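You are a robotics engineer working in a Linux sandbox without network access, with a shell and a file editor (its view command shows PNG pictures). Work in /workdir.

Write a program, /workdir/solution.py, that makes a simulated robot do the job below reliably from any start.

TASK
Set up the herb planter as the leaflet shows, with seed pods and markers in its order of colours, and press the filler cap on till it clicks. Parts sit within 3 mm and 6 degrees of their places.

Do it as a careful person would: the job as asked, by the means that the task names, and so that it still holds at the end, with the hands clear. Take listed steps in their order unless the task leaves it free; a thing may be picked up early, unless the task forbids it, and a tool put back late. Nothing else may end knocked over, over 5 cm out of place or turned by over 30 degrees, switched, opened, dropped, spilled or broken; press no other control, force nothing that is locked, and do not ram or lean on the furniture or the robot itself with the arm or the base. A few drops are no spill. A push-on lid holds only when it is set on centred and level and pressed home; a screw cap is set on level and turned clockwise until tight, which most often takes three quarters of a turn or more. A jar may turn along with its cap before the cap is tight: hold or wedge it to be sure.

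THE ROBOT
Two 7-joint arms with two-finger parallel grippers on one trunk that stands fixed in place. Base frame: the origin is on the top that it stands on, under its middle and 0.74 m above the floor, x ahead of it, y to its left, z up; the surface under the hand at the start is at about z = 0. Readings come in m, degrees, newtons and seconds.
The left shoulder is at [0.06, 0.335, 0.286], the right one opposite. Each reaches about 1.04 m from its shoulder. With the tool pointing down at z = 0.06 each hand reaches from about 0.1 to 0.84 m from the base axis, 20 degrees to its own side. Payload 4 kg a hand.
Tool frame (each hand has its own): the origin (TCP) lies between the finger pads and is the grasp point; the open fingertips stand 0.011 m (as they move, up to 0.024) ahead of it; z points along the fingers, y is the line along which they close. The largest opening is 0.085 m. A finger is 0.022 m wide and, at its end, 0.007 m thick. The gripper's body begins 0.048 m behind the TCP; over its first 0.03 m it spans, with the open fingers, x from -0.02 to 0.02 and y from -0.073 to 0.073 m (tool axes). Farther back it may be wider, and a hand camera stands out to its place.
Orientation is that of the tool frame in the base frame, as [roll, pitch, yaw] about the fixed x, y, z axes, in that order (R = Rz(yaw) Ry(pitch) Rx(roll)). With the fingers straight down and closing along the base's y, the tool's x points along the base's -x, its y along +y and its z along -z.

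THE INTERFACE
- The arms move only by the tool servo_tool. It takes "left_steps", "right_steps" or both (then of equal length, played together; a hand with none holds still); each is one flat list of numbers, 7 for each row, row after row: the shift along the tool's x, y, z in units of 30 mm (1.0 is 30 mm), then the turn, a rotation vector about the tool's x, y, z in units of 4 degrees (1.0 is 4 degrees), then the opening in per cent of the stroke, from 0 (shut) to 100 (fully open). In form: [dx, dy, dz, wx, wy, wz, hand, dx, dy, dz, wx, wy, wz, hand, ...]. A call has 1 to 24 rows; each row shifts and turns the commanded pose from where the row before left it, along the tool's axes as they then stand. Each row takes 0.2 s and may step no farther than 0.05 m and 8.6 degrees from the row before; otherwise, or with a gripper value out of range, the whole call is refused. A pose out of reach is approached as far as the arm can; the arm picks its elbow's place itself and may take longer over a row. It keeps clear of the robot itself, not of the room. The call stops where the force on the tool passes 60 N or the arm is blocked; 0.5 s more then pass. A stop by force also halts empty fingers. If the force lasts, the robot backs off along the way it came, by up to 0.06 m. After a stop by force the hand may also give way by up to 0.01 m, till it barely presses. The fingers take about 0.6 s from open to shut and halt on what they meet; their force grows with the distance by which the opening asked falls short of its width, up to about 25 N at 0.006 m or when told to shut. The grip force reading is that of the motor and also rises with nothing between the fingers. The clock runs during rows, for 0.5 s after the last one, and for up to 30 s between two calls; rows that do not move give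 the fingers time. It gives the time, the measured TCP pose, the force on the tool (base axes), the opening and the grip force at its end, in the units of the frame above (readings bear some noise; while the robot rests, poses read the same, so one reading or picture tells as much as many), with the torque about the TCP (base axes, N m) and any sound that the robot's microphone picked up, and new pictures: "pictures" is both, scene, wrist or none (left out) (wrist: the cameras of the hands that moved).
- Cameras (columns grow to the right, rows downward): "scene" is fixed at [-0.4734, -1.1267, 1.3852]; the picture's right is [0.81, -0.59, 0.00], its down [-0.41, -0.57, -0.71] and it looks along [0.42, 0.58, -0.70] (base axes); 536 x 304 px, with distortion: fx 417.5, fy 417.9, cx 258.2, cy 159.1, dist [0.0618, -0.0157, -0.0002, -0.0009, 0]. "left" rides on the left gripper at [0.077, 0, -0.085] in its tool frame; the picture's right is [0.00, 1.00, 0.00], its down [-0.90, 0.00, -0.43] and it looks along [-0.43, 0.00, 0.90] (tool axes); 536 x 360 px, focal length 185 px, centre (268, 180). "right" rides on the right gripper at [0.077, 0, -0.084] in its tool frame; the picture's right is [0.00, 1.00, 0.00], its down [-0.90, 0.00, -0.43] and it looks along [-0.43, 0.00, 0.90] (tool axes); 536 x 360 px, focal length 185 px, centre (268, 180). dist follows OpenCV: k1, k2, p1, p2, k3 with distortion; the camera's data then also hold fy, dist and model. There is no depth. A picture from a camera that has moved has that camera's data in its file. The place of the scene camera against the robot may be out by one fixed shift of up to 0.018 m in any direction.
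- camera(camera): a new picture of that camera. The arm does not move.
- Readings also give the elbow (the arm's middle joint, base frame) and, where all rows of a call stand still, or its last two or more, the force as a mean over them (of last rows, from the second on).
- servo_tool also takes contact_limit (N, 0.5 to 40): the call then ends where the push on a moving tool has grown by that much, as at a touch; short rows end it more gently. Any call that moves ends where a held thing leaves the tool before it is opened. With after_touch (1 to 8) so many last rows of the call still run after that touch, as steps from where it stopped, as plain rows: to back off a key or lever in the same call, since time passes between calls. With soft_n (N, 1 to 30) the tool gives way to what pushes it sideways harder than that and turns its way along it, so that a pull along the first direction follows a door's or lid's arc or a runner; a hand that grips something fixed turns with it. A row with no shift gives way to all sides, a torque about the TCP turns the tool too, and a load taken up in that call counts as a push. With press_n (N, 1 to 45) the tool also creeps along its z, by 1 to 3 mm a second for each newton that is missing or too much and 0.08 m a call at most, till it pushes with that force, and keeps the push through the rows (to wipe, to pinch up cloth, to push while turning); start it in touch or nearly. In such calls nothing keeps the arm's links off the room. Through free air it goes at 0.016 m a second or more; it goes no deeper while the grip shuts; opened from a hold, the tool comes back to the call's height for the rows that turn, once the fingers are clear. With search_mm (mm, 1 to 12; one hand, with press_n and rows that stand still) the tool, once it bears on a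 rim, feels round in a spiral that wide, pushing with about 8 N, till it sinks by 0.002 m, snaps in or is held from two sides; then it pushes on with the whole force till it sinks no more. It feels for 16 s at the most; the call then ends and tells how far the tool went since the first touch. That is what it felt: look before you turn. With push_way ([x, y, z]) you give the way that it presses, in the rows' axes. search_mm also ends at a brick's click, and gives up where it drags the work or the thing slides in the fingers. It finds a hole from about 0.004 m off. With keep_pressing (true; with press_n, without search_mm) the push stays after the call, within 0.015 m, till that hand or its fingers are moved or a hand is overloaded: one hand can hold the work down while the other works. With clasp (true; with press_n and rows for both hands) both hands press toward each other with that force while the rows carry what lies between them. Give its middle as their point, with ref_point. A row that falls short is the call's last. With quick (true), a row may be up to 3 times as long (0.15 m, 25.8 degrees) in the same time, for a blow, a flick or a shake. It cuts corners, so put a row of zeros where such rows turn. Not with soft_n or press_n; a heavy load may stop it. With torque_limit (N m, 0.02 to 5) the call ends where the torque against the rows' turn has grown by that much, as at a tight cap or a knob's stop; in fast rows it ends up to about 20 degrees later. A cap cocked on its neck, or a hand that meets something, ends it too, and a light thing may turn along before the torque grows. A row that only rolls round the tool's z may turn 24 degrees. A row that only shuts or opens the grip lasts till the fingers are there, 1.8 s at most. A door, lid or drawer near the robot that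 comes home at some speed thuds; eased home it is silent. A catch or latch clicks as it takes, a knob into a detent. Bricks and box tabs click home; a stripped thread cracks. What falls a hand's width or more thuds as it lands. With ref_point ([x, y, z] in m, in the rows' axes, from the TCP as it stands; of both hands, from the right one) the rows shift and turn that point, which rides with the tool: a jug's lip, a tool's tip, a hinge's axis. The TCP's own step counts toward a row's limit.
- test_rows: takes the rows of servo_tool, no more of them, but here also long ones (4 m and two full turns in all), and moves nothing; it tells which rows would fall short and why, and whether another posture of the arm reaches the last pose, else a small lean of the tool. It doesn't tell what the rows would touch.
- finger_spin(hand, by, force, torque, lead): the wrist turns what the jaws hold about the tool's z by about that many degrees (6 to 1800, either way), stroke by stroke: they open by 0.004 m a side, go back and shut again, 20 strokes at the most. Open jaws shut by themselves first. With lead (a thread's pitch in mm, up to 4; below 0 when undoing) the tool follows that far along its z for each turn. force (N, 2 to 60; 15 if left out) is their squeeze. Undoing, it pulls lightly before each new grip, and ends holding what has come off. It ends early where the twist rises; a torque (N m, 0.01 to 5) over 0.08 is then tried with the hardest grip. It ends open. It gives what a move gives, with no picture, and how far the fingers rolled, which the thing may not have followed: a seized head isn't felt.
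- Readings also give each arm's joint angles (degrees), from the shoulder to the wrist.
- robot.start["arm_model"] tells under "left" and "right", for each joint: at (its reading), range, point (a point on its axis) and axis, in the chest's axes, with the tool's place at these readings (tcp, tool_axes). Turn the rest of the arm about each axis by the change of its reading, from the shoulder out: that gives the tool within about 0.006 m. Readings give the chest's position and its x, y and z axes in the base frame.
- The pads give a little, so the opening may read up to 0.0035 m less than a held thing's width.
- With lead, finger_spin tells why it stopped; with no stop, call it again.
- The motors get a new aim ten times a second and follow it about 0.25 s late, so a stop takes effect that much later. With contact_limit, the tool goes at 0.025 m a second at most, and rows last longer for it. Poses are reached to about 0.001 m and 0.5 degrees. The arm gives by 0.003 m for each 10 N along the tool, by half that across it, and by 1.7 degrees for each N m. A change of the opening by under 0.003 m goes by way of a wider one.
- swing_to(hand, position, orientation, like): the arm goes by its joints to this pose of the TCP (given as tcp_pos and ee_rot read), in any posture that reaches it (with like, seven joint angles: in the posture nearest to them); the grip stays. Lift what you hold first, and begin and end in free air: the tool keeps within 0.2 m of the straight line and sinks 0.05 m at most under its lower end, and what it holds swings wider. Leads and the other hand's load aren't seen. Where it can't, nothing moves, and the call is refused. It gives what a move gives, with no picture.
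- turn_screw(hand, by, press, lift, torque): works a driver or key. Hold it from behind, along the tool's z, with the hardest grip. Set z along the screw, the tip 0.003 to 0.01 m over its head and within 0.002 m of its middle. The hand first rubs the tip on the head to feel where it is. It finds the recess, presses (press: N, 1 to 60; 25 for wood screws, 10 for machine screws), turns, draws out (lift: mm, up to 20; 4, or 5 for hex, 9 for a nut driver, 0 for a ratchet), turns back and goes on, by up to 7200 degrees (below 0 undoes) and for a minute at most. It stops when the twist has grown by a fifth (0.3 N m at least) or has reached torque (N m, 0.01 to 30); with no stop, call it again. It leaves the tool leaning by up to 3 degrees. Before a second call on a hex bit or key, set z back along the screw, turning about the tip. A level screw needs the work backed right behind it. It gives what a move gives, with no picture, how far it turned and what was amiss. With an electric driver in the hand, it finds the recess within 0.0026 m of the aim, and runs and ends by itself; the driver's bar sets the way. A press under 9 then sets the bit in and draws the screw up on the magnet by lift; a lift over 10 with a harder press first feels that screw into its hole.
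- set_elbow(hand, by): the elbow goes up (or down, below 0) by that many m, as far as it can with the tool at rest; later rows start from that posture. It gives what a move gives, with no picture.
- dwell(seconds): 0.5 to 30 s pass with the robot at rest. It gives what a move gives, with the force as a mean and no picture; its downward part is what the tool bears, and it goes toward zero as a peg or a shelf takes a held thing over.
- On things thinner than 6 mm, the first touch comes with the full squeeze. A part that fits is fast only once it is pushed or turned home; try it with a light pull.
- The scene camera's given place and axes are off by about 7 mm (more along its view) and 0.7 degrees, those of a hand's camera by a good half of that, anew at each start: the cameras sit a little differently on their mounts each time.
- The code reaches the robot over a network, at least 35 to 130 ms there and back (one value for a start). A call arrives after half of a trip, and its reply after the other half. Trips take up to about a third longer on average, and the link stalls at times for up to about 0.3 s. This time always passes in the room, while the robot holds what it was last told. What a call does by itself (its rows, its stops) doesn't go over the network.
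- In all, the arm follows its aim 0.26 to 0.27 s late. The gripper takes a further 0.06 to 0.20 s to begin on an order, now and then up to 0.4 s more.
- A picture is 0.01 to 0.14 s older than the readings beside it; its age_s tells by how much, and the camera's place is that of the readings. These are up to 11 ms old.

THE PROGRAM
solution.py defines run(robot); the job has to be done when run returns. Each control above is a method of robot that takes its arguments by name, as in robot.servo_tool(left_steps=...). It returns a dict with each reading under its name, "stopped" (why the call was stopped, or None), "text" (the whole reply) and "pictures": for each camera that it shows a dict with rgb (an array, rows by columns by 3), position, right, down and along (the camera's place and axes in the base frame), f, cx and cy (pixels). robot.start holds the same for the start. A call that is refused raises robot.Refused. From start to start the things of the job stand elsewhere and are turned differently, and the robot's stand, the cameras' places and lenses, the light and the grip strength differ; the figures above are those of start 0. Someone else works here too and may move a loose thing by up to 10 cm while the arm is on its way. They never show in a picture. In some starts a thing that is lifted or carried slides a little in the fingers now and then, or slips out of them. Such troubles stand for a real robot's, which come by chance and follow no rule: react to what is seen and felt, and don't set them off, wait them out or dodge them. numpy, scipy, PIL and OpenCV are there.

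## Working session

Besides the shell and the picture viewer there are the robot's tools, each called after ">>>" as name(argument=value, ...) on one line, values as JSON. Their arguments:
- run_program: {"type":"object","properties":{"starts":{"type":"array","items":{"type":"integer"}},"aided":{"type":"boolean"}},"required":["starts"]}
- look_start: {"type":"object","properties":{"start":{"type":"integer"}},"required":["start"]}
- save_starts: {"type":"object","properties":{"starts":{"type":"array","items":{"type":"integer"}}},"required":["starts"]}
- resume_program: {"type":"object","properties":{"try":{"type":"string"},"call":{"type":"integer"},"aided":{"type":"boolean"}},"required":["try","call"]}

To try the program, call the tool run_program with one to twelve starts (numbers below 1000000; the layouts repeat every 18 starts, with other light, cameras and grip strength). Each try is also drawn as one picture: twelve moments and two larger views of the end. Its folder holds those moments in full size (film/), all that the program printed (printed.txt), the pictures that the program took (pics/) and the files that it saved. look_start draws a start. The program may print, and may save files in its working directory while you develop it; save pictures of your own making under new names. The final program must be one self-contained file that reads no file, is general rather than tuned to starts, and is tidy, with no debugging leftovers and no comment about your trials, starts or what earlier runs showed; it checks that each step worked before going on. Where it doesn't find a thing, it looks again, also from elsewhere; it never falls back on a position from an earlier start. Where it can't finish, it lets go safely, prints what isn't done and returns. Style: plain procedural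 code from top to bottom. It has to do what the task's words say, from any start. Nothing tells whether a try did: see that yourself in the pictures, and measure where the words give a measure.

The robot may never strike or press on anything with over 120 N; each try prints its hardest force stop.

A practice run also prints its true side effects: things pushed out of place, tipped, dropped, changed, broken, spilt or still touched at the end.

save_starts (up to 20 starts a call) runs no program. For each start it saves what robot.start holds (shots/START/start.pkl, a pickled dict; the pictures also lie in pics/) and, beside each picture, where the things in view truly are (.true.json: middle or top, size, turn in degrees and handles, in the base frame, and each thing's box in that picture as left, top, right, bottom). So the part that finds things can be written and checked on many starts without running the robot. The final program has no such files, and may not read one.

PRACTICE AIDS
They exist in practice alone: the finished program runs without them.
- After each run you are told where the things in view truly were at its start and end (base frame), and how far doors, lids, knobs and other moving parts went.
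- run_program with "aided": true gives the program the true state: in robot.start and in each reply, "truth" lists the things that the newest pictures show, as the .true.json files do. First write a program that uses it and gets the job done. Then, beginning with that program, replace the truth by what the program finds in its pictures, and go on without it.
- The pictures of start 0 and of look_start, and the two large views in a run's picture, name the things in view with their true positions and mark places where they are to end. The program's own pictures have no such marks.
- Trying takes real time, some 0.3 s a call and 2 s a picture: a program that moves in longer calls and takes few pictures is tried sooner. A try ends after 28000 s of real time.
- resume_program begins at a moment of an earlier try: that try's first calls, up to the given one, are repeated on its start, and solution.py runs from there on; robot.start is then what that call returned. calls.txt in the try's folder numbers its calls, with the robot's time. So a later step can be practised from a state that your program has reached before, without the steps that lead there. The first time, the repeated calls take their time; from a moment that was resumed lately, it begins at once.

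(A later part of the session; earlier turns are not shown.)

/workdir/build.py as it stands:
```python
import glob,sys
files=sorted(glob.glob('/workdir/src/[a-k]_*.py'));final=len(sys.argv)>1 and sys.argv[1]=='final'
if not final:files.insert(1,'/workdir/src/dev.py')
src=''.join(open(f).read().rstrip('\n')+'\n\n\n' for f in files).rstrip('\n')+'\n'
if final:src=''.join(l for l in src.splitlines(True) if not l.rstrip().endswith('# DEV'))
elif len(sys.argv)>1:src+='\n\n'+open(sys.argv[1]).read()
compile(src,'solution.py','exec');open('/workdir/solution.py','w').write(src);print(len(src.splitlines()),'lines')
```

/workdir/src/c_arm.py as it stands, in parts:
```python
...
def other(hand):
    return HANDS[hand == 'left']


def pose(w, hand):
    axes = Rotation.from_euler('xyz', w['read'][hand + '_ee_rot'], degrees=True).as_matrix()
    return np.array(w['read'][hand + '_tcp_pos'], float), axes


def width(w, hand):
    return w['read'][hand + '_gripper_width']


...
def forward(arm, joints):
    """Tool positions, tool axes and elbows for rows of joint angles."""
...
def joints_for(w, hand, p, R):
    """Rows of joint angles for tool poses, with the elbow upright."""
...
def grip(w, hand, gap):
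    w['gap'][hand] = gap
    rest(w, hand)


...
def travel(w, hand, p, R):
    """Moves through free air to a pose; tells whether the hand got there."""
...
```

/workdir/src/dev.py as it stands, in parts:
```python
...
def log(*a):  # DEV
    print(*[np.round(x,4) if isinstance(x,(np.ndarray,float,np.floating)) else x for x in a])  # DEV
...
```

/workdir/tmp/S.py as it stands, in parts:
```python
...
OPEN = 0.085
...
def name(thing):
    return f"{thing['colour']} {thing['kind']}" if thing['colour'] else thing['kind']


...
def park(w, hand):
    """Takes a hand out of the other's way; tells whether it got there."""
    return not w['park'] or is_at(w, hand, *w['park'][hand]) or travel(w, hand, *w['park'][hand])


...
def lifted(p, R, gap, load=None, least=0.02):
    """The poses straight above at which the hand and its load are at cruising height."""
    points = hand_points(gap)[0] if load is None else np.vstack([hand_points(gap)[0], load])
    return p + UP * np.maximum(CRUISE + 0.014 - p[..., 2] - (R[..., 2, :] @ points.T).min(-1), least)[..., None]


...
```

```bash
cd /workdir && cat src/e_finding.py src/f_room.py
```

```text
# ---------------------------------------------------------------- finding things

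TABLE = (np.array([-0.12, -0.9]), np.array([0.82, 0.9]))
# Hue, its leeway and the least saturation of each colour.
HUES = dict(red=(2, 13, 0.45), orange=(22, 9, 0.68), yellow=(50, 10, 0.62), green=(102, 33, 0.42),
            blue=(217, 20, 0.42), purple=(283, 30, 0.32), tank=(140, 55, 0.12), wood=(30, 16, 0.25))


def ramp(x, low, high):
    return np.clip((x - low) / (high - low), 0, 1)


def tone_map(rgb, tone):
    """How much each pixel looks like a tone, from 0 to 1."""
    hue, saturation, value = cv2.split(cv2.cvtColor(rgb, cv2.COLOR_RGB2HSV))
    if tone == 'black':
        return ramp(value, 75, 50) * ramp(value * saturation, 24, 14)
    if tone == 'white':
        return rgb[..., 2] / 255
    if tone == 'ink':
        grey = cv2.GaussianBlur(rgb.mean(2), (0, 0), 0.8)
        return 1 - (grey + 10) / (cv2.morphologyEx(grey, cv2.MORPH_CLOSE, np.ones((25, 25), np.uint8)) + 10)
    if tone == 'ring':
        ridge = cv2.morphologyEx(rgb[..., 2], cv2.MORPH_TOPHAT, np.ones((7, 7), np.uint8))
        return ramp(ridge / (value + 20), 0.02, 0.16)
    centre, leeway, least = HUES[tone]
    return (ramp(abs((hue - centre + 180) % 360 - 180), leeway * 1.25, leeway * 0.75)
            * ramp(saturation, least - 0.06, least + 0.06) * ramp(value, 15, 35))


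def toned(view, tone):
    if tone not in view:
        view[tone] = np.uint8(255 * np.clip(tone_map(np.float32(view['rgb']), tone), 0, 1))
    return view[tone]


def agreement(w, views, tone, points, sights=None):
    """How far the views that show these points (rows, columns, 3) agree that they have the tone."""
    total, weight = np.zeros((2,) + points.shape[:2], np.float32)
    for view, sight in zip(views, sights or itertools.repeat(1)):
        if np.any(sight):
            pixels = project(view, camera(w, view), points)
            shown = sample(view['free'], pixels) * sight
            total += sample(toned(view, tone), pixels) * shown / 255
            weight += shown
    return total / (weight + 0.3)


def grid(area, step, z):
    x, y = np.meshgrid(*[np.arange(a, b, step) for a, b in zip(*area)], indexing='ij')
    return np.float32(np.dstack([x, y, np.full_like(x, z)]))


def floor_at(w, points):
    """The height that loose parts rest on at these places: the table's, or the deck's once it is in the tank."""
    deck = known(w, 'deck')
    if not deck or 'seat' not in deck:
        return np.zeros(points.shape[:-1])
    return (abs((points - deck['p']) @ deck['R'][:, :2]) < (0.146, 0.06)).all(-1) * (LEDGE + DECK_TOP) / 1000


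def terrain(w, area, step, z):
    cells = grid(area, step, z)
    cells[..., 2] += floor_at(w, cells)
    return cells


def sights_of(w, views, area, step, z):
    """For each view, which cells of a grid it shows."""
    coarse, size = terrain(w, area, 0.015, z), grid(area, step, z).shape[1::-1]
    return [cv2.resize(np.float32(in_sight(w, view, coarse.reshape(-1, 3))).reshape(coarse.shape[:2]), size) for view in views]


def find_large(w, views, kind, area=TABLE, floor=0.0):
    """The tank or the deck, by its shape from above, for a foot at about this height."""
    plate = SHAPES[kind][0]
    z, (length, breadth) = plate['rings'][1, 0, 2], plate['rings'][1].max(0)[:2]
    cells = grid(area, 0.004, z + floor)
    seen = agreement(w, views, plate['tone'], cells, sights_of(w, views, area, 0.004, z + floor))
    seen = np.pad(seen, 42, mode='edge')
    around, found = grid(([-0.168] * 2, [0.17] * 2), 0.004, 0), []
    for yaw in range(0, 180, 3):
        x, y, _ = (around @ turn(UP, yaw)).transpose(2, 0, 1)
        outside = np.maximum(abs(x) - length, abs(y) - breadth)
        inside = outside < 0
        for hole_x, _, radius in np.array(HOLES.get(kind, [])[:4]) / 1000:
            inside &= np.hypot(x - hole_x, y) > radius
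        counted = (outside < 0.008) if kind == 'deck' else (abs(outside) < 0.02)
        kernel = np.float32(counted * (inside - inside[counted].mean()))
        score = cv2.matchTemplate(seen, kernel, cv2.TM_CCORR) / (kernel ** 2).sum()
        best = np.unravel_index(score.argmax(), score.shape)
        found.append((score[best], yaw, np.r_[cells[best][:2], floor]))
    _, yaw, p = max(found, key=lambda each: each[0])
    trials = [new_thing(kind, p, turn(UP, yaw - half)) for half in ((0, 180) if kind == 'deck' else (180,))]
    for trial in trials:
        fit(w, [trial], views, (8, 6, 4, 3), give=(10, 10, 3, 2, 2, 5))
    return max(trials, key=lambda trial: trial['match'])


def views_of(w, views, point, count, but=()):
    """The nearest views that show a point."""
    near = sorted(views, key=lambda view: np.linalg.norm(camera(w, view)[0] - point))
    return list(itertools.islice((view for view in near if in_sight(w, view, point[None], but)[0]), count))


def attitudes(kind, way):
    """The orientations in which a loose part can stand, lie, or lean on something."""
    if way == 'standing':
        return [turn(UP, -yaw) for yaw in range(0, 1 if kind in ROUND else 180, 30)]
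    if way == 'lying':
        tilts = [turn([1, 0, 0], degrees) for degrees in LYING[kind]]
    else:
        tilts = [turn(axis, degrees) for degrees in (25, 55, 90, 125, 155) for axis in np.eye(3)[:1 if kind in ROUND else 2]]
    inverted = [R @ turn([1, 0, 0], 180) for R in attitudes(kind, 'standing')]
    return [turn(UP, yaw) @ R for R in tilts for yaw in range(0, 360, 30)] + inverted


def floors_round(w, views, spot):
    """The heights that a part at a spot may rest on: the deck's, or the table's and a board's as far as they show."""
    if floor_at(w, spot):
        return np.array([floor_at(w, spot)])
    ring = np.r_[spot[:2], FLOORS[1]] + 0.03 * turn(UP, np.arange(0, 360, 15))[None, :, :, 0]
    wood = (agreement(w, views, 'wood', ring) > 0.35).mean()
    return np.array(FLOORS)[[wood < 0.9, wood > 0.1]]


def ground(w, thing, views):
    """Sets a part that all but rests on the table or a board exactly on it, and fits it again."""
    floors = FLOORS if thing['kind'] in ('deck', 'gauge') else floors_round(w, views, middle(thing))
    floor = min(floors, key=lambda z: abs(z - lowest(thing)))
    rest = min((0, *LYING.get(thing['kind'], ()), 180), key=lambda degrees: abs(degrees - tilt(thing)))
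    sunk = lowest(thing) < -0.001
    if (sunk or abs(lowest(thing) - floor) < 0.004) and abs(tilt(thing) - rest) < dict(deck=0, dome=5).get(thing['kind'], 9):
        trial, centre = dict(thing), middle(thing)
        trial['R'] = turn(unit(np.cross(UP, thing['R'][:, 2])), rest - tilt(thing)) @ thing['R']
        trial['p'] = thing['p'] + centre - middle(trial)
        trial['p'][2] += floor - lowest(trial)
        fit(w, [trial], views, (2, 1.5), give=(5, 5, 0.01, 0.01, 0.01, 10), but=[thing])
        if trial['match'] > thing['match'] - 0.08 or sunk:
            thing.update(trial)


def ring_layers(w, views, area, sights):
    """Cells, and how well each does as the middle of a dome's white ring: at its foot, on top, or on edge."""
    cells = np.array([terrain(w, area, 0.0025, z) for z in np.arange(0.004, 0.057, 0.004)])
    volume = np.array([agreement(w, views, 'ring', layer, sights) for layer in cells])
    z, x, y = np.meshgrid(np.arange(-6, 7) * 0.004, *[np.arange(-14, 15) * 0.0025] * 2, indexing='ij')
    offsets = np.stack([x, y, z], -1)

    def score(axis, level):
        along = offsets @ axis
        radius = np.linalg.norm(np.cross(offsets, axis), axis=-1) - 0.0227
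        ring, beside = (np.exp(-(miss / 0.002) ** 2 - (along / 0.002) ** 2) for miss in (radius, abs(radius) - 0.007))
        kernel = np.float32(ring / ring.sum() - beside / beside.sum())
        return sum(cv2.filter2D(volume[k], -1, kernel[k - level + 6]) for k in range(len(volume))
                   if abs(k - level) <= 6 * (axis[2] == 0))
    flat, on_edge = (0, 2, 8, 10), (5, 7)
    layers = [score(UP, level) for level in flat]
    layers += [np.max([score(axis, level) for axis in turn(UP, range(0, 180, 15))[:, :, 0]], 0) for level in on_edge]
    return cells[list(flat + on_edge)], np.array(layers)


def spots(w, views, tone, area, sights, taken):
    """Places at which the views agree on a tone, the clearest first; those on the `taken` solids are left out."""
    if tone == 'ring':
        cells, layers = ring_layers(w, views, area, sights)
    else:
        cells = np.array([terrain(w, area, 0.0025, z) for z in (0.008, 0.02, 0.038, 0.062)])
        layers = np.array([agreement(w, views, tone, layer, sights) for layer in cells])
    layers *= distance(taken, cells, 0.02) > 0.01
    if tone != 'ring':
        layers = ndimage.gaussian_filter(layers, (0, 5, 5) if tone == 'black' else (0, 1, 1))
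    wide = ndimage.gaussian_filter(layers, (0, 3, 3)) * 0.3 * (tone != 'ring') + layers
    peaks = (wide == ndimage.maximum_filter(wide, (13, 15, 15))) & (layers > (0.14 if tone == 'ring' else 0.25))
    log('spots', tone, np.round(np.sort(layers[peaks])[::-1], 2))  # DEV
    return np.float64(cells[peaks][np.argsort(-wide[peaks])][:12])


def centred(w, views, tone, spot, z):
    """The middle of the patch of a tone near a spot, at a height."""
    cells = grid((spot[:2] - 0.04, spot[:2] + 0.04), 0.002, z)
    seen = agreement(w, views, tone, cells) ** 3 + 1e-6
    for _ in range(3 * (tone != 'ring')):
        weight = seen * (np.linalg.norm((cells - spot)[..., :2], axis=2) < 0.026)
        spot = np.tensordot(weight, cells, 2) / (weight.sum() + 1e-9)
    return spot[:2]


def mark_of(thing):
    """The middle of the patch by which a part is found."""
    parts = SHAPES[thing['kind']]
    if thing['kind'] == 'marker' and tilt(thing) > 15:
        return to_world(thing, parts[0]['centre'] - 0.005 * UP)
    return middle(thing) if thing['kind'] == 'cup' else to_world(thing, parts[0]['centre'])


def height_at(w, views, tone, spot):
    """The height near a spot at which the views agree on a tone."""
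    heights = spot[2] + np.arange(-0.024, 0.025, 0.004)
    layers = np.array([grid((spot[:2] - 0.02, spot[:2] + 0.02), 0.002, z) for z in heights])
    overlap = np.array([(agreement(w, views, tone, layer) ** 4).sum() for layer in layers]) ** 2 + 1e-9
    return heights @ overlap / overlap.sum()


def shaken(w, thing, views):
    """The best fit that is reached from a few places round a part's."""
    trials = [dict(thing, p=thing['p'] + thing['R'] @ shift) for shift in np.vstack([np.eye(3), -np.eye(3)]) * 0.007]
    for trial in trials:
        fit(w, [trial], views, (6, 4, 2), give=(6, 6, 6, 10, 10, 15))
    return max(trials + [thing], key=lambda trial: trial['match'])


def identify(w, views, spot, kinds, tone, ways):
    """The part, of these kinds, whose outline fits best at a spot."""
    views, floor, best = views_of(w, views, spot, 6), floor_at(w, spot), dict(sure=0)
    floors = floors_round(w, views, spot)
    for way in ways:
        trials, height = [], height_at(w, views, tone, spot) if way == 'leaning' and tone != 'ring' else spot[2]
        for kind in kinds:
            for R in attitudes(kind, way):
                trial = new_thing(kind, np.zeros(3), R, tone if tone in COLOURS else None)
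                mark, z = mark_of(trial), floors.mean() - lowest(trial)
                z = max(height - mark[2], z - floor) if way == 'leaning' else z
                if abs(z + mark[2] - spot[2]) < (0.018 if tone == 'ring' else 0.045):
                    trial['p'] = np.r_[centred(w, views, tone, spot, z + mark[2]) - mark[:2], z]
                    fit(w, [trial], views[:3], (6, 4, 2), give=(6, 6, 6, 10, 10, 15) if way == 'leaning' else (6, 6, 3, 4, 4, 15))
                    trials.append(trial)
        trials.sort(key=lambda trial: -trial['match'])
        if way == 'leaning':
            trials = sorted((shaken(w, trial, views[:3]) for trial in trials[:10]), key=lambda trial: -trial['match'])
        for trial in trials[:4]:
            fit(w, [trial], views, (3, 2, 1.5, 1.5), give=(5, 5, 3, 6, 6, 10))
            sunk = 0.75 * floor * (trial['kind'] in ('cup', 'pod', 'gauge'))
            possible = -0.006 - sunk < lowest(trial) - floor < 0.016 + floor / 3 and trial['seen'] > 45
            trial['sure'] = possible * (trial['match'] - 0.12 * ramp(abs(lowest(trial) - floors).min(), 0.0015, 0.0045))
        best = max(trials + [best], key=lambda trial: trial.get('sure', 0))
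        if best['sure'] > (dict(ring=0.5, blue=1).get(tone, 0.75) if way == 'standing' else dict(ring=0.45).get(tone, 0.62)):
            break
    log('   spot', spot, floors, 'kind' in best and (name(best), round(float(best['sure']), 2), best['seen'], round(tilt(best))), way)  # DEV
    if best['sure'] < (0.42 if tone == 'ring' else 0.48):
        return None
    best['since'] = min(view['time'] for view in views)
    ground(w, best, views)
    return best


def missing(w):
    """Kind and colour of each part that has not been found."""
    wanted = (list(itertools.product(('pod', 'marker'), COLOURS)) + [('deck', None), ('cap', None), ('gauge', None)]
              + [('cup', None), ('dome', None)] * 4)
    for thing in w['things']:
        if (thing['kind'], thing['colour']) in wanted:
            wanted.remove((thing['kind'], thing['colour']))
    return wanted


def fixtures(w):
    """The walls, the leaflet and the robot's own stands."""
    return w['room'][1:] + TRUNK + [column(w, hand) for hand in HANDS]


def find_parts(w, views, area, ways=('standing', 'lying')):
    """Adds to the known things the missing parts that the views show within an area."""
    area = np.maximum(area[0], w['table'][0]), np.minimum(area[1], w['table'][1])
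    sights, stands = sights_of(w, views, area, 0.0025, 0.03), TRUNK + [column(w, hand) for hand in HANDS] + w['leaflet']
    for tone in dict.fromkeys(colour or MARKS[kind] for kind, colour in missing(w) if kind != 'deck'):
        colour, found = tone if tone in COLOURS else None, []
        kinds = [kind for kind, own in dict.fromkeys(missing(w)) if (own or MARKS.get(kind)) == tone]
        for spot in spots(w, views, tone, area, sights, stands + solids_of_all(alike(w, kinds[0], colour))):
            taken = [thing for thing in found if thing['sure'] > (0.58 if tone == 'ring' else 0.7)]
            if all(sum(thing['kind'] == kind for thing in taken) >= missing(w).count((kind, colour)) for kind in kinds):
                break
            if distance(solids_of_all(w['things'] + taken), spot) > 0:
                found += filter(None, [identify(w, views, spot, kinds, tone, ways)])
        for thing in sorted(found, key=lambda thing: -thing['sure']):
            inside = distance(solids_of_all(w['things']) + stands + w['room'][4:], crown(thing) / 2 + middle(thing) / 2) < 0.001
            if (thing['kind'], colour) in missing(w) and not inside:
                w['things'].append(thing)
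# ---------------------------------------------------------------- the leaflet and the walls

# The printed sheet in mm from the middle of its lower edge: its size, the frame of the view from above, and the
# three rows of drawn parts (pods of step 6, finished planter, view from above) that give the order of colours.
TABLE_DEPTH = 0.78
SHEET, FRAME = (420, 300), ((19, 11), (183, 79))
SWATCHES = [[(-74, 152), (-59, 147), (-41, 140), (-26, 135)], [(-142, 72), (-122, 64), (-97, 55), (-77, 47)],
            [(38, 22), (76, 22), (124, 22), (162, 22)]]


def sheet_pose(tank, back, yaw, lean):
    axes = tank['R'] @ turn(UP, yaw) @ turn([1, 0, 0], 90 - lean)
    return to_world(tank, [0, back / 1000, 0]), axes


def flattened(w, views, p, R, step, image):
    """What the views that face a sheet show on it: their pictures, and where each one counts."""
    points, pictures, counts = p + grid(([-0.3, -0.01], [0.3, 0.31]), step, 0) @ R.T, [], []
    for view in views:
        cam = camera(w, view)
        if unit(cam[0] - points.mean((0, 1))) @ R[:, 2] > 0.45:
            pixels = project(view, cam, points)
            pictures.append(sample(image(view), pixels))
            counts.append(sample(view['free'], pixels))
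    return np.array(pictures), np.array(counts)


def find_leaflet(w, views, tank):
    """The leaflet's pose: the plane behind the tank on which the views agree, and the printed frame on it."""
    def discord(guess):
        ink, counts = flattened(w, views, *sheet_pose(tank, *guess), 0.006, lambda view: toned(view, 'ink'))
        if len(ink) < 2:
            return 0
        ink = (ink / 255 - 0.17) * counts
        squares = (ink ** 2).sum(0)
        return -(ink.sum(0) ** 2 - squares).sum() / ((squares * (counts.sum(0) - 1).clip(0)).sum() + 1)
    guess = min(itertools.product(range(110, 300, 8), (0,), (20, 30, 40)), key=discord)
    plane = minimize(discord, guess, method='Nelder-Mead', options=dict(
        initial_simplex=guess + np.vstack([np.zeros(3), np.diag([5, 3, 4])]), xatol=0.3, fatol=0.01))
    if plane.fun > -0.45:
        return None
    p, R = sheet_pose(tank, *plane.x)
    ink, counts = flattened(w, views, p, R, 0.001, lambda view: toned(view, 'ink'))
    ink = np.float32((ink * counts).sum(0) / (counts.sum(0) + 0.01))
    frame = np.zeros(np.subtract(*FRAME[::-1]) + 13, np.float32)
    frame[5:-5, 5:-5], frame[8:-8, 8:-8] = 1, 0
    frame = cv2.GaussianBlur(frame, (0, 0), 1) - cv2.GaussianBlur(frame, (0, 0), 3)
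    score = cv2.matchTemplate(ink[:, :130], frame, cv2.TM_CCORR)
    shift = np.array(np.unravel_index(score.argmax(), score.shape)) + 6 - (300, 10) - FRAME[0]
    return p + R[:, :2] @ shift / 1000, R


def read_order(w, views, p, R):
    """The colours from left to right as the leaflet shows them; None where it is too unclear."""
    pictures, counts = flattened(w, views, p, R, 0.001, lambda view: view['rgb'])
    sheet = np.log((pictures * counts[..., None]).sum(0) / (counts.sum(0)[..., None] + 0.01) + 15)
    sheet -= sheet.mean(2, keepdims=True)
    likeness = np.zeros((4, 4))
    for row in SWATCHES:
        for place, (u, v) in enumerate(np.add(row, (300, 10))):
            tint = sheet[u - 3:u + 4, v - 2:v + 3].mean((0, 1)) - np.median(sheet[u - 20:u + 21, v - 10:v + 21], (0, 1))
            likeness[place] += unit(np.array(TINTS)) @ tint / (np.linalg.norm(tint) + 0.05)
    orders = sorted(itertools.permutations(range(4)), key=lambda order: -likeness[range(4), order].sum())
    best, second = (likeness[range(4), order].sum() for order in orders[:2])
    log('order', orders[0], best, second)  # DEV
    return [COLOURS[k] for k in orders[0]] if best > 5 and best - second > 1 else None


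def find_bounds(w, views, tank):
    """The free table top: between the dark lines of the back wall, the left wall and the next bench."""
    x, y, _ = tank['p']
    area = np.array([0.0, y - 0.9]), np.array([x + 0.6, y + 0.9])
    cells = grid(area, 0.004, 0)
    sights = sights_of(w, views, area, 0.004, 0)
    ink, seen = agreement(w, views, 'ink', cells, sights), np.sum(sights, 0) > 0.8
    xs, ys = cells[:, 0, 0], cells[0, :, 1]

    def darkness_of(rows, counted):
        return np.array([np.percentile(row[keep], 33) if keep.sum() > 30 else 0 for row, keep in zip(rows, counted)])
    across = darkness_of(ink, seen & (abs(abs(ys - y) - 0.42) < 0.17)) * (xs > x + 0.22)
    along = darkness_of(ink.T, seen.T & (xs < x + 0.33))
    along -= ndimage.median_filter(along, 21)
    lines = [(xs, across), (ys, along * (ys > y + 0.45)), (ys, along * (ys < y - 0.45))]
    log('bounds', [round(float(darkness.max()), 2) for _, darkness in lines])  # DEV
    return [float(places[darkness.argmax()]) if darkness.max() > 0.04 else None for places, darkness in lines]


def furnish(w, leaflet, bounds):
    """Enters the table, the walls, the next bench and the leaflet with its stand as things to keep clear of."""
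    (p, R), (back, left, right), (across, high) = leaflet, bounds, np.divide(SHEET, 2000)
    w['table'] = np.array([back - TABLE_DEPTH, right]), np.array([back, left])
    w['sheet'] = leaflet
    w['leaflet'] = [(p + R @ [0, high, -0.004], R, np.array([across, high, 0.004]), 0.0)]
    w['room'] = [half_space([0, 0, 0], UP), half_space([back - 0.004, 0, 0], [-1, 0, 0]),
                 half_space([0, left - 0.004, 0], [0, -1, 0]),
                 (p + R @ [0, high, -0.1], R, np.array([across, high, 0.1]), 0.0),
                 (np.array([0.3, right - 0.53, 0.0]), np.eye(3), np.array([0.6, 0.5, 0.12]), 0.0)]


def map_table(w):
    """Enters the boards on the table, the markers' holders, and the flat places that are well clear of both."""
    views, cells = w['views'][::len(w['views']) // 50 + 1], grid(w['table'], 0.004, FLOORS[1])
    wood = agreement(w, views, 'wood', cells, sights_of(w, views, w['table'], 0.004, FLOORS[1])) > 0.35
    patches, _ = ndimage.label(ndimage.binary_opening(wood, iterations=2))
    boxes = [cv2.minAreaRect(cells[patches == k][:, :2] * 1000) for k in np.flatnonzero(np.bincount(patches.ravel()) > 1500) if k]
    w['boards'] = [(np.r_[centre, -92] / 1000, turn(UP, yaw), np.r_[np.divide(size, 2) + 1, 100] / 1000, 0.0)
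                   for centre, size, yaw in boxes]
    for thing in w['things']:
        if thing['kind'] == 'marker' and tilt(thing) < 10 and lowest(thing) < 0.02:
            w['holders'][thing['colour']] = thing['p'] + 0.006 * UP, thing['R'], np.array([0.01, 0.005, 0.006]), 0.0
    places = np.float64(grid((w['table'][0] + 0.06, w['table'][1] - 0.06), 0.02, 0)).reshape(-1, 3)
    places[:, 2] = FLOORS[1] * (distance(w['boards'], places) < 0)
    w['flat'] = places[off_edges(w, places) > 0.05]


def off_edges(w, points):
    """How far points are from the boards' edges and the holders."""
    return np.minimum(abs(distance(w['boards'], points * [1, 1, 0] - 0.09 * UP)), distance(w['holders'].values(), points))


def low_things(w):
    return w['boards'] + list(w['holders'].values())
```

```bash
cd /workdir && cat src/g_looking.py
```

```text
# ---------------------------------------------------------------- looking round

def ring_pose(w, hand, bearing, radius, z, lean=0, roll=180):
    """Tool poses given by their bearing and distance from the shoulder."""
    radius, z = np.asarray(radius)[..., None], np.asarray(z)[..., None]
    p = w['arm'][hand]['shoulder'] * [1, 1, 0] + turn(UP, bearing)[..., 0] * radius + UP * z
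    return p, pointing_down(np.add(bearing, roll), lean)


def free_poses(w, hand, room, *choices):
    """Those of all the ring poses made from these choices that the hand can take with room to spare."""
    p, R = ring_pose(w, hand, *np.transpose(list(itertools.product(*choices))))
    keep = ease(w, hand, p, R) > 6
    p, R, solids = p[keep], R[keep], obstacles(w, hand, parked=True) + [half_space(UP * CRUISE, UP)]
    keep = clearance(w, hand, p, R, OPEN, solids) > room
    return p[keep], R[keep]


def choose_parking(w):
    """For each hand, a pose as far out to its own side as the room allows."""
    bearings = dict(left=range(55, -30, -5), right=range(-55, 30, 5))
    poses = {hand: free_poses(w, hand, 0.02, bearings[hand], [0.33], [0.34]) for hand in HANDS}
    w['park'] = {hand: (p[0], R[0]) if len(p) else pose(w, hand) for hand, (p, R) in poses.items()}


def park(w, hand):
    """Takes a hand out of the other's way; tells whether it got there."""
    return not w['park'] or is_at(w, hand, *w['park'][hand]) or travel(w, hand, *w['park'][hand])


def sight_lines(view, cam, points):
    """The directions from points to one or more cameras, and what each look is worth (0 to 1)."""
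    rays = cam[0] - points
    shown = sample(view['free'], project(view, cam, points).reshape(-1, len(points), 2)).reshape(rays.shape[:-1])
    return unit(rays), shown * ramp(np.linalg.norm(rays, axis=-1), 0.5, 0.22) * ramp(unit(rays)[..., 2], 0.35, 0.6)


def survey(w, points, wanted, views=(), hands=HANDS, most=10, faces=np.zeros(3)):
    """Takes pictures till each point has been seen well `wanted` times, from different sides; gives the views.

    `faces` holds the normal at each point on a thin part, which shows little when it is seen edge-on.
    """
    views, need, earlier = list(views), np.full(len(points), float(wanted)), []

    def worth(directions, quality):
        quality = quality * np.where(faces.any(-1), ramp(abs(dot(directions, faces)), 0.1, 0.4), 1)
        for old, old_quality in earlier:
            quality = quality * (1 - old_quality * ramp(dot(directions, old), 0.88, 0.99))
        return np.minimum(quality, need)

    def count(view):
        directions, quality = sight_lines(view, camera(w, view), points)
        inside = [thing for thing in w['things'] if distance(solids_of(thing), points).max() < 0.004]
        need[:] -= worth(directions, quality * (0.2 + 0.8 * in_sight(w, view, points, inside)))
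        earlier.append((directions, quality))
    for view in views:
        count(view)
    for hand in sorted(hands, key=lambda hand: abs(w['arm'][hand]['shoulder'][1] - points[:, 1].mean())):
        if hand in w['held'] or need.mean() < 0.05:
            continue
        p, R = free_poses(w, hand, 0.02, range(-100, 101, 15), (0.22, 0.31, 0.41, 0.52), (0.18, 0.27), (-25, 0, 25),
                          (75, 125, 180, 235, 285))
        lens = dict(next(view for view in w['views'] if view['hand'] == hand), tool=pose(w, hand), gap=OPEN)
        lens['free'] = finger_mask(w, lens)
        places, axes = camera(w, dict(lens, tool=(p, R)))
        lines, fresh = sight_lines(lens, (places[:, None], axes), points), np.ones(len(p))
        for _ in range(most):
            gain, here = worth(*lines).sum(1) * fresh, pose(w, hand)
            if gain.max(initial=0) < 0.3 + 0.03 * len(points):
                break
            best = np.argmax(gain / (1 + np.linalg.norm(p - here[0], axis=1) + angle(R[..., 0], here[1][:, 0]) / 300))
            fresh[best], w['gap'][hand] = 0, OPEN
            if park(w, other(hand)) and travel(w, hand, p[best], R[best]):
                views.append(look(w, hand))
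                count(views[-1])
    log('survey', len(points), 'views', len(views), 'need', need.mean())  # DEV
    return views


def table_points(w, area):
    area = np.maximum(area[0], w['table'][0]), np.minimum(area[1], w['table'][1])
    points = terrain(w, area, 0.045, 0.03).reshape(-1, 3)
    return np.float64(points[distance(fixtures(w), points) > 0.015])


def first_look(w):
    """From high up, finds the tank, the leaflet and the walls; tells whether all of them were found."""
    w['room'] = [half_space(UP * CRUISE, UP), half_space([0.62, 0, 0], [-1, 0, 0]),
                 half_space([0, max(0.45, pose(w, 'left')[0][1] + 0.09), 0], [0, -1, 0])]
    w['views'] = [make_view(w, hand, w['robot'].start) for hand in HANDS]
    rounds = [[(42, 0.46, 0.3, 35, 318), (20, 0.37, 0.3, 30, 310), (50, 0.4, 0.32, -25), (15, 0.4, 0.32, -25),
               (-25, 0.4, 0.32, -25), (-50, 0.28, 0.28), (-10, 0.28, 0.28), (35, 0.28, 0.28), (70, 0.28, 0.28)],
              [(60, 0.5, 0.33, -25), (55, 0.42, 0.3, 30, 300), (35, 0.42, 0.33, -25), (0, 0.42, 0.33, -25)]]
    for poses in rounds:
        for ring in poses:
            if travel(w, 'right', *ring_pose(w, 'right', *ring)):
                look(w, 'right')
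        w['things'] = []
        tank = find_large(w, w['views'], 'tank')
        w['things'] = [tank]
        calibrate(w, [tank], w['views'])
        leaflet, bounds = find_leaflet(w, w['views'], tank), find_bounds(w, w['views'], tank)
        if tank['match'] > 0.6 and leaflet and None not in bounds:
            furnish(w, leaflet, bounds)
            choose_parking(w)
            return True
    return False


def level(thing, z):
    thing['p'], thing['R'] = np.r_[middle(thing)[:2], z], turn(unit(np.cross(thing['R'][:, 2], UP)), tilt(thing)) @ thing['R']


def calibrate(w, things, views):
    """Fits the large parts together with the places of the cameras on the hands."""
    fit(w, things, views, (8, 6, 5, 4, 3, 2, 1.5, 1.5), give=(10, 10, 3, 2, 2, 5), mounts=True)
    level(known(w, 'tank'), 0)
    for view in w['views']:
        view['free'] = finger_mask(w, view)
    log('calibrate', [(t['kind'], np.round(t['p'], 4).tolist(), round(tilt(t), 1), round(float(t['match']), 2)) for t in things], *[np.round(m * 1000, 1) for m in w['mount'].values()])  # DEV


def colour_order(w):
    """Reads the order of colours from the leaflet, from closer up where it is unclear."""
    p, R = w['sheet']
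    for wanted in (2, 4, 0):
        order = read_order(w, w['views'], p, R)
        if order or not wanted:
            return order
        survey(w, p + np.c_[np.concatenate(SWATCHES), np.full(12, 5)] @ R.T / 1000, wanted, most=wanted)


def look_over(w, things, wanted, views=(), **limits):
    """A survey of the tops of these things."""
    points = [to_world(thing, SHAPES[thing['kind']][0]['rings'][1, ::8] * [0.8, 0.8, 1]) for thing in things]
    faces = [thing['R'][:, 1] * (thing['kind'] == 'marker') for thing in things]
    return survey(w, np.concatenate(points), wanted, views, faces=np.repeat(faces, 4, 0), **limits)


def find_deck(w, views):
    """Adds the deck to the known things if the views show it: on a board, or else askew or on top of the tank."""
    trials = []
    for floor in (0.7 * FLOORS[1], 0.064, 0.035):
        deck = find_large(w, views, 'deck', w['table'], floor)
        if floor > FLOORS[1]:
            fit(w, [deck], views, (10, 8, 6, 5, 4, 3), give=(10, 10, 10, 10, 10, 5))
        fit(w, [deck], views, give=(3, 3, 3, 2, 2, 2))
        trials.append(dict(deck, since=min(view['time'] for view in views)))
        if deck['match'] > 0.7:
            break
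    deck = max(trials, key=lambda trial: trial['match'])
    w['things'] += [deck] * int(deck['match'] > GOOD_MATCH['deck'])


def refit(w, thing, views, give=(3, 3, 1, 1, 1, 3)):
    """A copy of a thing, fitted to these views; None if they don't show it near its place."""
    trial = dict(thing)
    fit(w, [trial], views, (5, 3, 2, 1.5), give=give, but=[thing])
    thing['seen'] = trial['seen']
    log('   refit', name(thing), len(views), 'match %.2f %d' % (trial['match'], trial['seen']), np.round((middle(trial) - middle(thing)) * 1000, 1), 'tilt %.0f' % tilt(trial)) if trial['match'] < 0.6 or len(views) > 1 or 'seat' in thing else 0  # DEV
    near = np.linalg.norm(middle(trial) - middle(thing)) < 0.008
    return trial if near and trial['match'] > WEAK_MATCH[thing['kind']] else None


def sits(w, thing, views):
    """Whether the views show a part, given at its seat, within the limits of that place."""
    found = refit(w, thing, views, (3, 3, 2, 2, 2, 3))
    if not found or found['match'] < SEAT_MATCH[thing['kind']]:
        return False
    off = middle(found) - middle(thing)
    return max(np.hypot(*off[:2]), abs(off[2])) < 0.0025 and tilt(found) < (1.2 if thing['kind'] == 'deck' else 5)


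def find_seated(w, views):
    """Adds missing parts of the present step that have fallen into a seat; in another colour's they count as loose."""
    kind = w['step']
    for column_x in free_columns(w, kind):
        for colour in {own for each, own in missing(w) if each == kind}:
            trial = dict(new_thing(kind, *seat_pose(w, kind, column_x), colour), since=views[0]['time'])
            near = views_of(w, views, crown(trial), 4)
            fit(w, [trial], near, (3, 2, 1.5), give=(1, 1, 1, 1, 1, 2))
            vacant = distance(solids_of_all(alike(w, kind, colour)), middle(trial)) > 0
            if vacant and trial['match'] > GOOD_MATCH[kind]:
                placed = dict(trial, **dict(zip('pR', seat_pose(w, kind, column_x))), seat=column_x)
                w['things'].append(placed if belongs(w, trial, column_x) and sits(w, placed, near) else trial)
                log('IN A SEAT', name(trial), column_x, 'seat' in w['things'][-1])  # DEV
                break


def search(w, near=None, views=()):
    """Looks for the parts that are newly missing: round a place first, then all over the table, then from more sides."""
    centre, first = (np.zeros(2), 2.0) if near is None else (near[:2], 0.15 if known(w, 'deck') else 0.26)
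    for reach, wanted in dict.fromkeys([(first, 2.2), (max(first, 0.32), 2.2), (2.0, 2.2), (first, 4.4), (2.0, 4.4)]):
        if len(missing(w)) <= w['lost']:
            break
        views = survey(w, table_points(w, (centre - reach, centre + reach)), wanted, views)
        if views:
            find_seated(w, views)
            if not known(w, 'deck'):
                find_deck(w, views)
            find_parts(w, views, (centre - reach - 0.05, centre + reach + 0.05), ('standing', 'lying', 'leaning'))
        audit(w)  # DEV
    w['lost'] = len(missing(w))
    map_table(w)


def take_stock(w):
    """Looks over the whole table, calibrates both hand cameras on tank and deck, and finds the parts."""
    tank = known(w, 'tank')
    survey(w, table_points(w, w['table']), 2.2, w['views'])
    for hand in HANDS:
        look_over(w, [tank], 3, [view for view in w['views'] if view['hand'] == hand], hands=[hand], most=4)
    calibrate(w, [tank], w['views'])
    find_deck(w, w['views'])
    calibrate(w, w['things'], w['views'])
    find_parts(w, w['views'], w['table'])
    audit(w)  # DEV
    search(w, None, w['views'])


def look_again(w, things):
    """Takes a closer look at parts that seem to have moved, and searches for those that have."""
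    now, before = w['read']['t'], list(w['things'])
    views = look_over(w, things, 2, most=3)
    gone = []
    for thing in things:
        found = refit(w, thing, views_of(w, views, crown(thing), 4, [thing]), (4, 4, 3, 5, 5, 5))
        if found and found['match'] > GOOD_MATCH[thing['kind']]:
            thing.update(found, since=now, examined=True)
            ground(w, thing, views)
        else:
            gone.append(thing)
            log('GONE', name(thing), thing['p'])  # DEV
    for thing in gone:
        forget(w, thing)
    if gone:
        search(w, gone[0]['p'], views)
    for thing in w['things']:
        if not any(thing is old for old in before):
            thing['examined'] = True


def check_parts(w, view, target):
    """Fits the target anew in a view; gives the parts near it, itself included, that aren't as they were."""
    doubtful = []
    for thing in w['things']:
        if thing['kind'] == 'tank' or 'seat' in thing or np.linalg.norm(thing['p'] - target['p']) > 0.2:
            continue
        found = refit(w, thing, [view])
        clear = thing['seen'] > 25 and np.linalg.norm(camera(w, view)[0] - thing['p']) < 0.32
        if found and thing is target:
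            if np.linalg.norm(middle(found) - middle(thing)) > 0.003:
                thing['since'] = view['time']
            recent = [each for each in w['views'] if each['time'] >= thing['since']]
            views = views_of(w, recent, crown(thing), 4, [thing]) or [view]
            thing.update(p=found['p'], R=found['R'])
            fit(w, [thing], views, (2, 1.5), give=(3, 3, 2, 2, 2, 3))
            ground(w, thing, views)
            found = thing.get('examined') or thing['match'] > GOOD_MATCH[thing['kind']]
        if not found and (clear or thing is target):
            doubtful.append(thing)
            log('DOUBT', name(thing), thing['p'], '%.2f' % thing['match'])  # DEV
    return doubtful
```

```bash
cd /workdir && cat src/h_planning.py; cat an.sh lg.sh
```

```text
# ---------------------------------------------------------------- planning

# Angles between the fingers and a part's axis: 0 takes it from its top, 90 from the side, 180 from its foot.
LEANS = (0, 10, 20, 30, 40, 45, 50, 60, 70, 80, 90, 100, 110, 120, 135, 150)
FULL_MARKS = 1.7


def open_seats(w, thing):
    """The seats that are free for a part, with no fallen part on them: column, foot and axes."""
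    kind = thing['kind']
    fallen = solids_of_all(each for each in w['things'] if each['kind'] == kind and 'seat' not in each and each is not thing)
    seats = [(x, *seat_pose(w, kind, x)) for x in free_columns(w, kind) if belongs(w, thing, x)]
    return [(x, p, R) for x, p, R in seats
            if distance(fallen, points_in_hand(kind, (p, R)) + np.outer([0, 0.015, 0.03], UP)[:, None]).min() > 0.002]


def laid(thing, place, R):
    """A copy of a part that rests at a place with these axes."""
    trial = dict(thing, p=np.zeros(3), R=R)
    trial['p'] = place - np.r_[middle(trial)[:2], lowest(trial)]
    return trial


def hold_for(kind, spin, lean, across, low, lying):
    """A part's foot and axes in the tool frame, for fingers that are spun about its axis and lean against it.

    The pads' deepest corner stays `low` above the foot, and off its axis by so much that the pads get a long
    hold and, where the part lies before or after, keep off the table.
    """
    top, inverted = corners(kind)[:, 2].max(), abs(lean) > 90
    side, slope = 1 if lean >= 0 else -1, 180 - abs(lean) if inverted else abs(lean)
    off = max(0.011 * (1 - slope / 45), -0.006)
    if lying:
        part = laid(new_thing(kind, np.zeros(3), np.eye(3)), np.zeros(3), turn([1, 0, 0], LYING[kind][0]))
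        off = max(off, 0.022 * np.cos(np.radians(slope)) - to_world(part, UP * top)[2] + 0.0012)
        low = min(low, top - 0.007 - max(off, 0) * np.tan(np.radians(min(slope, 80))))
    R = pointing_down(spin, side * slope)
    corner = -side * turn(UP, spin)[:, 0] * off + UP * (0.004 if inverted else low)
    foot = R.T @ (R @ [side * 0.011, 0, fingertip(across)] - corner)
    return (foot + R[2] * top, R.T @ turn([1, 0, 0], 180)) if inverted else (foot, R.T)


def tool_pose(p, R, hold):
    """The tool's pose with the held part at (p, R); R may be a stack."""
    axes = R @ hold[1].T
    return p - axes @ hold[0], axes


def lifted(p, R, gap, load=None, least=0.02):
    """The poses straight above at which the hand and its load are at cruising height."""
    points = hand_points(gap)[0] if load is None else np.vstack([hand_points(gap)[0], load])
    return p + UP * np.maximum(CRUISE + 0.014 - p[..., 2] - (R[..., 2, :] @ points.T).min(-1), least)[..., None]


def slant_cost(degrees):
    return abs(degrees) / 140 + 0.7 * ramp(abs(degrees), 40, 65)


def rate(w, hand, p, R, gaps, solids, load):
    """How good tool poses are to go straight down to and up from; minus infinity where they won't do."""
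    top, slant = lifted(p, R, gaps[0], load), angle(R[..., 2], -UP)
    slack = np.minimum(ease(w, hand, p, R), ease(w, hand, top, R))
    room = np.where((slack > 0) & (slant < 70), 0.008, 0)
    for at, gap, carried in ((p, gaps[1], None), (p, gaps[0], None), (p + UP * 0.012, gaps[1], None),
                             (p + UP * 0.036, gaps[1], None), (top, gaps[1], load)):
        some = room > 0.0004
        if some.any():
            room[some] = np.minimum(room[some], clearance(w, hand, at[some], R[some], gap, solids, carried))
    score = np.where(room > 0.0004, np.sqrt(ramp(room, 0, 0.008)) + 0.7 * ramp(slack, 0, 20), -np.inf)
    for failed_hand, failed_p, failed_R in w['failed']:
        similar = (np.linalg.norm(p - failed_p, axis=1) < 0.02) & (angle(R[..., 0], failed_R[:, 0]) < 25)
        score -= 1.0 * similar * (failed_hand == hand)
    return score - slant_cost(slant) - 2 * abs(R[:, 2, 1])


def best_setting(w, hand, thing, hold, across, p, R):
    """The best way to set a held part down at (p, R), or so that it looks the same: its score and the part's axes."""
    spins = np.arange(0, 360, 15 if thing['kind'] in ROUND else 180 if thing['kind'] == 'marker' else 360)
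    axes = R @ turn(UP, spins)
    score = rate(w, hand, *tool_pose(p, axes, hold), (across, across + 0.008), obstacles(w, hand, thing, True),
                 points_in_hand(thing['kind'], hold)) - 0.5 * (spins > 0) * (thing['kind'] == 'marker')
    return score.max(), axes[score.argmax()]


def grasps(w, thing, hand, lean, lying):
    """Yields the ways in which a hand can pick a part up at this lean: the best spin for each opening."""
    kind = thing['kind']
    across, low = np.divide(GRIPS[kind], 1000)
    across = across if abs(lean) <= 90 else 2 * corners(kind)[:, 0].max() - 0.0005
    sides = [(spin, across, low, 0) for spin in dict(deck=(90, 270), marker=(0, 180)).get(kind, (0,))]
    if kind == 'marker':
        sides += [(spin, 0.0315, low, 0.4) for spin in (90, 270)]
    if kind in WAISTS and abs(tilt(thing) - 90) < 45 and 70 <= abs(lean) <= 90:
        sides.append((0, *np.divide(WAISTS[kind], 1000), 0.3))
    axes = thing['R'] @ turn(UP, np.arange(0, 360, 15 if kind in ROUND else 360))
    floor = half_space(UP * np.clip(lowest(thing) - 0.0005, 0, FLOORS[1] + floor_at(w, middle(thing))), UP)
    solids = obstacles(w, hand, thing, True) + low_things(w) + [floor]
    for spin, across, low, cost in sides:
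        hold = hold_for(kind, spin, lean, across, low, lying)
        p, R = tool_pose(thing['p'], axes, hold)
        for spare, narrow in ((0.026, 0), (0.012, 0.3)):
            gap = min(across + spare, OPEN)
            score = rate(w, hand, p, R, (across, gap), solids, points_in_hand(kind, hold)) - cost - narrow
            if score.max() > -np.inf:
                yield dict(score=score.max(), hand=hand, thing=thing, hold=hold, across=across, gap=gap,
                           spin=thing['R'].T @ axes[score.argmax()], lean=lean)
            if score.max() > 1.3 - cost - slant_cost(tilt(thing) - abs(lean)):
                break


def plan_move(w, tasks):
    """The best grasp for one of the tasks, each a part and its goals (column, foot, axes); 'total' is its score."""
    options, best = [], dict(total=-np.inf)
    for lean, (thing, goals) in itertools.product(LEANS, (task for task in tasks if task[1])):
        tilts = np.array([tilt(thing), angle(goals[0][2][:, 2], UP)])
        if abs(tilts - lean).max() < 68:
            options += [(slant_cost(tilts - lean), hand, signed, thing, goals, (abs(tilts - 90) < 45).any())
                        for hand in HANDS for signed in dict.fromkeys((lean, -lean))]
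    options.sort(key=lambda option: option[0].sum() + 0.05 * is_at(w, option[1], *w['park'][option[1]]))
    for costs, hand, lean, thing, goals, lying in options:
        if best['total'] > 2 * FULL_MARKS - 0.25 - costs.sum():
            break
        for grasp in grasps(w, thing, hand, lean, lying and thing['kind'] in LYING):
            for goal in goals:
                if grasp['score'] + FULL_MARKS - costs[1] > best['total'] + 0.15:
                    total = grasp['score'] + best_setting(w, hand, thing, grasp['hold'], grasp['across'], *goal[1:])[0]
                    if total > best['total']:
                        best = dict(grasp, total=total, goal=goal)
    return best


def neighbours(w, thing):
    return solids_of_all(each for each in w['things'] if each is not thing) + fixtures(w)


def free_places(w, thing):
    """A few flat places with room round them at a handy distance from a shoulder, and that shoulder's bearing."""
    room, places = distance(neighbours(w, thing), w['flat'] + 0.02 * UP, 0.3), []
    for hand in HANDS:
        out = (w['flat'] - w['arm'][hand]['shoulder'])[:, :2]
        score = np.where(room > 0.05, np.minimum(room, 0.14) - 0.4 * abs(np.linalg.norm(out, axis=1) - 0.42), -np.inf)
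        score -= 0.1 * np.linalg.norm(w['flat'] - thing['p'], axis=1)
        for _ in range(3):
            if score.max(initial=-np.inf) > -np.inf:
                best = score.argmax()
                places.append((score[best], w['flat'][best], np.degrees(np.arctan2(*out[best, ::-1]))))
                score[np.linalg.norm(w['flat'] - w['flat'][best], axis=1) < 0.1] = -np.inf
    return [place[1:] for place in sorted(places, key=lambda place: -place[0])]


def stopovers(w, thing, lying):
    """Copies of a part that stand or lie at free places. Markers and gauge are too slim to be stood up."""
    kind = thing['kind']
    if kind == 'deck' if lying else kind in ('marker', 'gauge'):
        return []
    yaws = (-90, -45, -135, 0, 180) if lying else (0,) if kind in ROUND else (0, 90, 180, 270)
    stops = [laid(thing, place, turn(UP, bearing + yaw) @ turn([1, 0, 0], LYING[kind][0] if lying else 0))
             for place, bearing in free_places(w, thing) for yaw in yaws]
    return [stop for stop in stops if distance(neighbours(w, thing), points_in_hand(kind, (stop['p'], stop['R']))).min() > 0.015]


def plan_step(w, things):
    """The next move for one of these parts: to its seat, or to a stopover from which the seat is easier to reach."""
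    best = plan_move(w, [(thing, open_seats(w, thing)) for thing in things])
    worth = best['total']
    for lying, thing in itertools.product((False, True), things):
        for stop in stopovers(w, thing, lying) if worth < (1.1 if lying else 1.6) else []:
            first = plan_move(w, [(thing, [(None, stop['p'], stop['R'])])])
            value = first['total'] - 0.3 - 0.4 * lying - 0.3 * thing.get('moves', 0)
            if value > worth:
                onward = [[(x, *seat_pose(w, thing['kind'], x)) for x in free_columns(w, thing['kind']) if belongs(w, thing, x)]]
                if lying and thing['kind'] not in ('marker', 'gauge'):
                    onward.append([(None, np.r_[middle(stop)[:2], lowest(stop)], np.eye(3))])
                second = plan_move(w, [(stop, goals) for goals in onward])['total']
                value = -np.logaddexp(-4 * value, -4 * second) / 4
            if value > worth:
                best, worth = first, value
            if worth > (1.3 if lying else 1.6):
                break
    return best if 'goal' in best else None


def best_touch(w, points, but, leans=(0,)):
    """The best hand and pose for shut fingertips at the first point, and on to the others: score, hand, p and R."""
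    R = pointing_down(*np.transpose(list(itertools.product(range(0, 360, 15), leans))))
    tip = R[..., 2] * fingertip(0) - R[..., 0] * 0.011 * np.sign(R[:, 2, :1].round(3))
    options = []
    for hand in HANDS:
        score = np.min([rate(w, hand, point - tip, R, (0, 0), obstacles(w, hand, thing, True) + low_things(w), None)
                        for point, thing in zip(points, but)], axis=0)
        options.append((score.max(), hand, points[0] - tip[score.argmax()], R[score.argmax()]))
    return max(options, key=lambda option: option[0])


def plan_nudge(w, thing):
    """The best way to push or drag a part toward free room with shut fingertips: hand, pose and shift."""
    body, centre = points_in_hand(thing['kind'], (thing['p'], thing['R'])), middle(thing)
    around, options = neighbours(w, thing) + low_things(w), []
    for way in turn(UP, range(0, 360, 30))[:, :, 0]:
        shift = 0.05 * way
        end, path = centre + shift, body + np.outer([0.3, 0.6, 1], shift)[:, None]
        if distance(around, path).min() < min(distance(around, body).min(), 0) - 0.002 or end[0] < w['table'][0][0] + 0.05:
            continue
        reach = min(abs(np.linalg.norm((end - w['arm'][hand]['shoulder'])[:2]) - 0.42) for hand in HANDS)
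        gain = 20 * (distance(neighbours(w, thing), end, 0.08) + min(off_edges(w, end), 0.04) - reach)
        behind = centre + way * (((body - centre) @ way).min() - 0.016)
        behind[2] = max(floor_at(w, behind), FLOORS[1] * (distance(w['boards'], behind * [1, 1, 0]) < 0.013)) + 0.003
        for start, but, cost in ((behind, None, 4 * (behind[2] > centre[2] + 0.003)), (crown(thing) + 0.002 * UP, thing, 0.3)):
            score, *touch = best_touch(w, [start, start + shift], [but, thing], (0, -25, 25, -45, 45))
            options.append((score + gain - cost, *touch, shift))
    best = max(options, key=lambda option: option[0], default=(-np.inf,))
    return best[1:] if best[0] > -np.inf else None
#!/bin/bash
# anomalies of a run, each with the PICK line before it
python3 - "$1" "${2:-170}" <<'P'
import sys,re
last='';W=int(sys.argv[2]);pic=0;out=[]
for l in open(f'/workdir/runs/{sys.argv[1]}/printed.txt'):
    l=re.sub(r'np\.float\d\d|array','',l.rstrip());l=re.sub(r' +',' ',l).replace('[ ','[')
    if l.startswith(' pic '):pic=int(l.split()[1]);continue
    if l.startswith('PICK') and 'FAILED' not in l:
        last=l;hops=0
        if 'goal None' in l:out.append(last);last=''
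        continue
    bad=bool(re.search(r'FAILED|GONE|DOUBT|NO PLAN|NO HOVER|NOT SEATED|no route|Not done|set up|refused|Traceback|Error|^END|not found|fall short',l))
    if l.startswith(' . ') and re.search(r'left the|blocked|heard|force on|slip',l) and "'snap'" not in l and 'changed by as' not in l:bad=True;l=re.sub(r' err .* F ',' F ',l)
    if l.startswith(' lower'):
        hops+=1;bad=hops in(4,21)
    m=re.match(r' hold .*match (\S+) (\d+).*shift \[(.*?)\] \[(.*?)\]',l)
    if m:bad=max(map(lambda x:abs(float(x)),m[3].split()))>3 or max(map(lambda x:abs(float(x)),m[4].split()))>3 or float(m[1])<0.4
    if bad:
        if last:out.append(last);last=''
        out.append(f'  [{pic}]'+l)
import itertools
print('\n'.join(o[:W] for o,_ in itertools.groupby(out)))
P
#!/bin/bash
# compact log of a run
grep -v '^   pic\|spot\|^ 0\.\|^elbow' runs/$1/printed.txt | awk '!/^   \./ || /stopped|heard|left the|blocked/' | grep -v 'changed by as much' | sed 's/np.float64//g; s/array//g; s/  */ /g; s/\[ /[/g' | cut -c1-${2:-200}
```

```bash
cd /workdir && cat > x3.py <<'E'
_hover = hover
_rng = {}
def hover(w, hand, p, R, load):
    if hand not in w['held']:
        return _hover(w, hand, p, R, load)
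    rng = _rng.setdefault(0, np.random.default_rng(int(abs(w['robot'].start['right_tcp_pos'][0]) * 1e4)))
    kind = w['held'][hand]['kind']
    if _rng.get('n', 0) >= 5 or rng.random() > (0.3 if kind in ('cap', 'gauge') else 0.0 if kind == 'deck' else 0.2):
        return _hover(w, hand, p, R, load)
    _rng['n'] = _rng.get('n', 0) + 1
    share = rng.choice([0, 0, 0.3, 0.6, 0.85])
    here = pose(w, hand)
    if share:
        top = lifted(p, R, w['gap'][hand], load)
        park(w, other(hand))
        start, goal = np.array(w['read'][hand + '_joint angles']), joints_for(w, hand, top[None], R[None])[0]
        (a,), (b,), _ = forward(w['arm'][hand], (start + share * (goal - start))[None])
        travel(w, hand, lifted(a, b, 0.04, load, 0), b)
    log('INJECTED DROP FAILED', name(w['held'][hand]), share, pose(w, hand)[0])
    grip(w, hand, min(width(w, hand) + 0.008, OPEN))
    grip(w, hand, 0)
    return _hover(w, hand, p, R, load)
E
sed -i "s/FAILED|GONE|/FAILED|NUDGE|FINGERTIPS|IN A SEAT|GONE|/" an.sh; python build.py x3.py
```

```text
2006 lines
```

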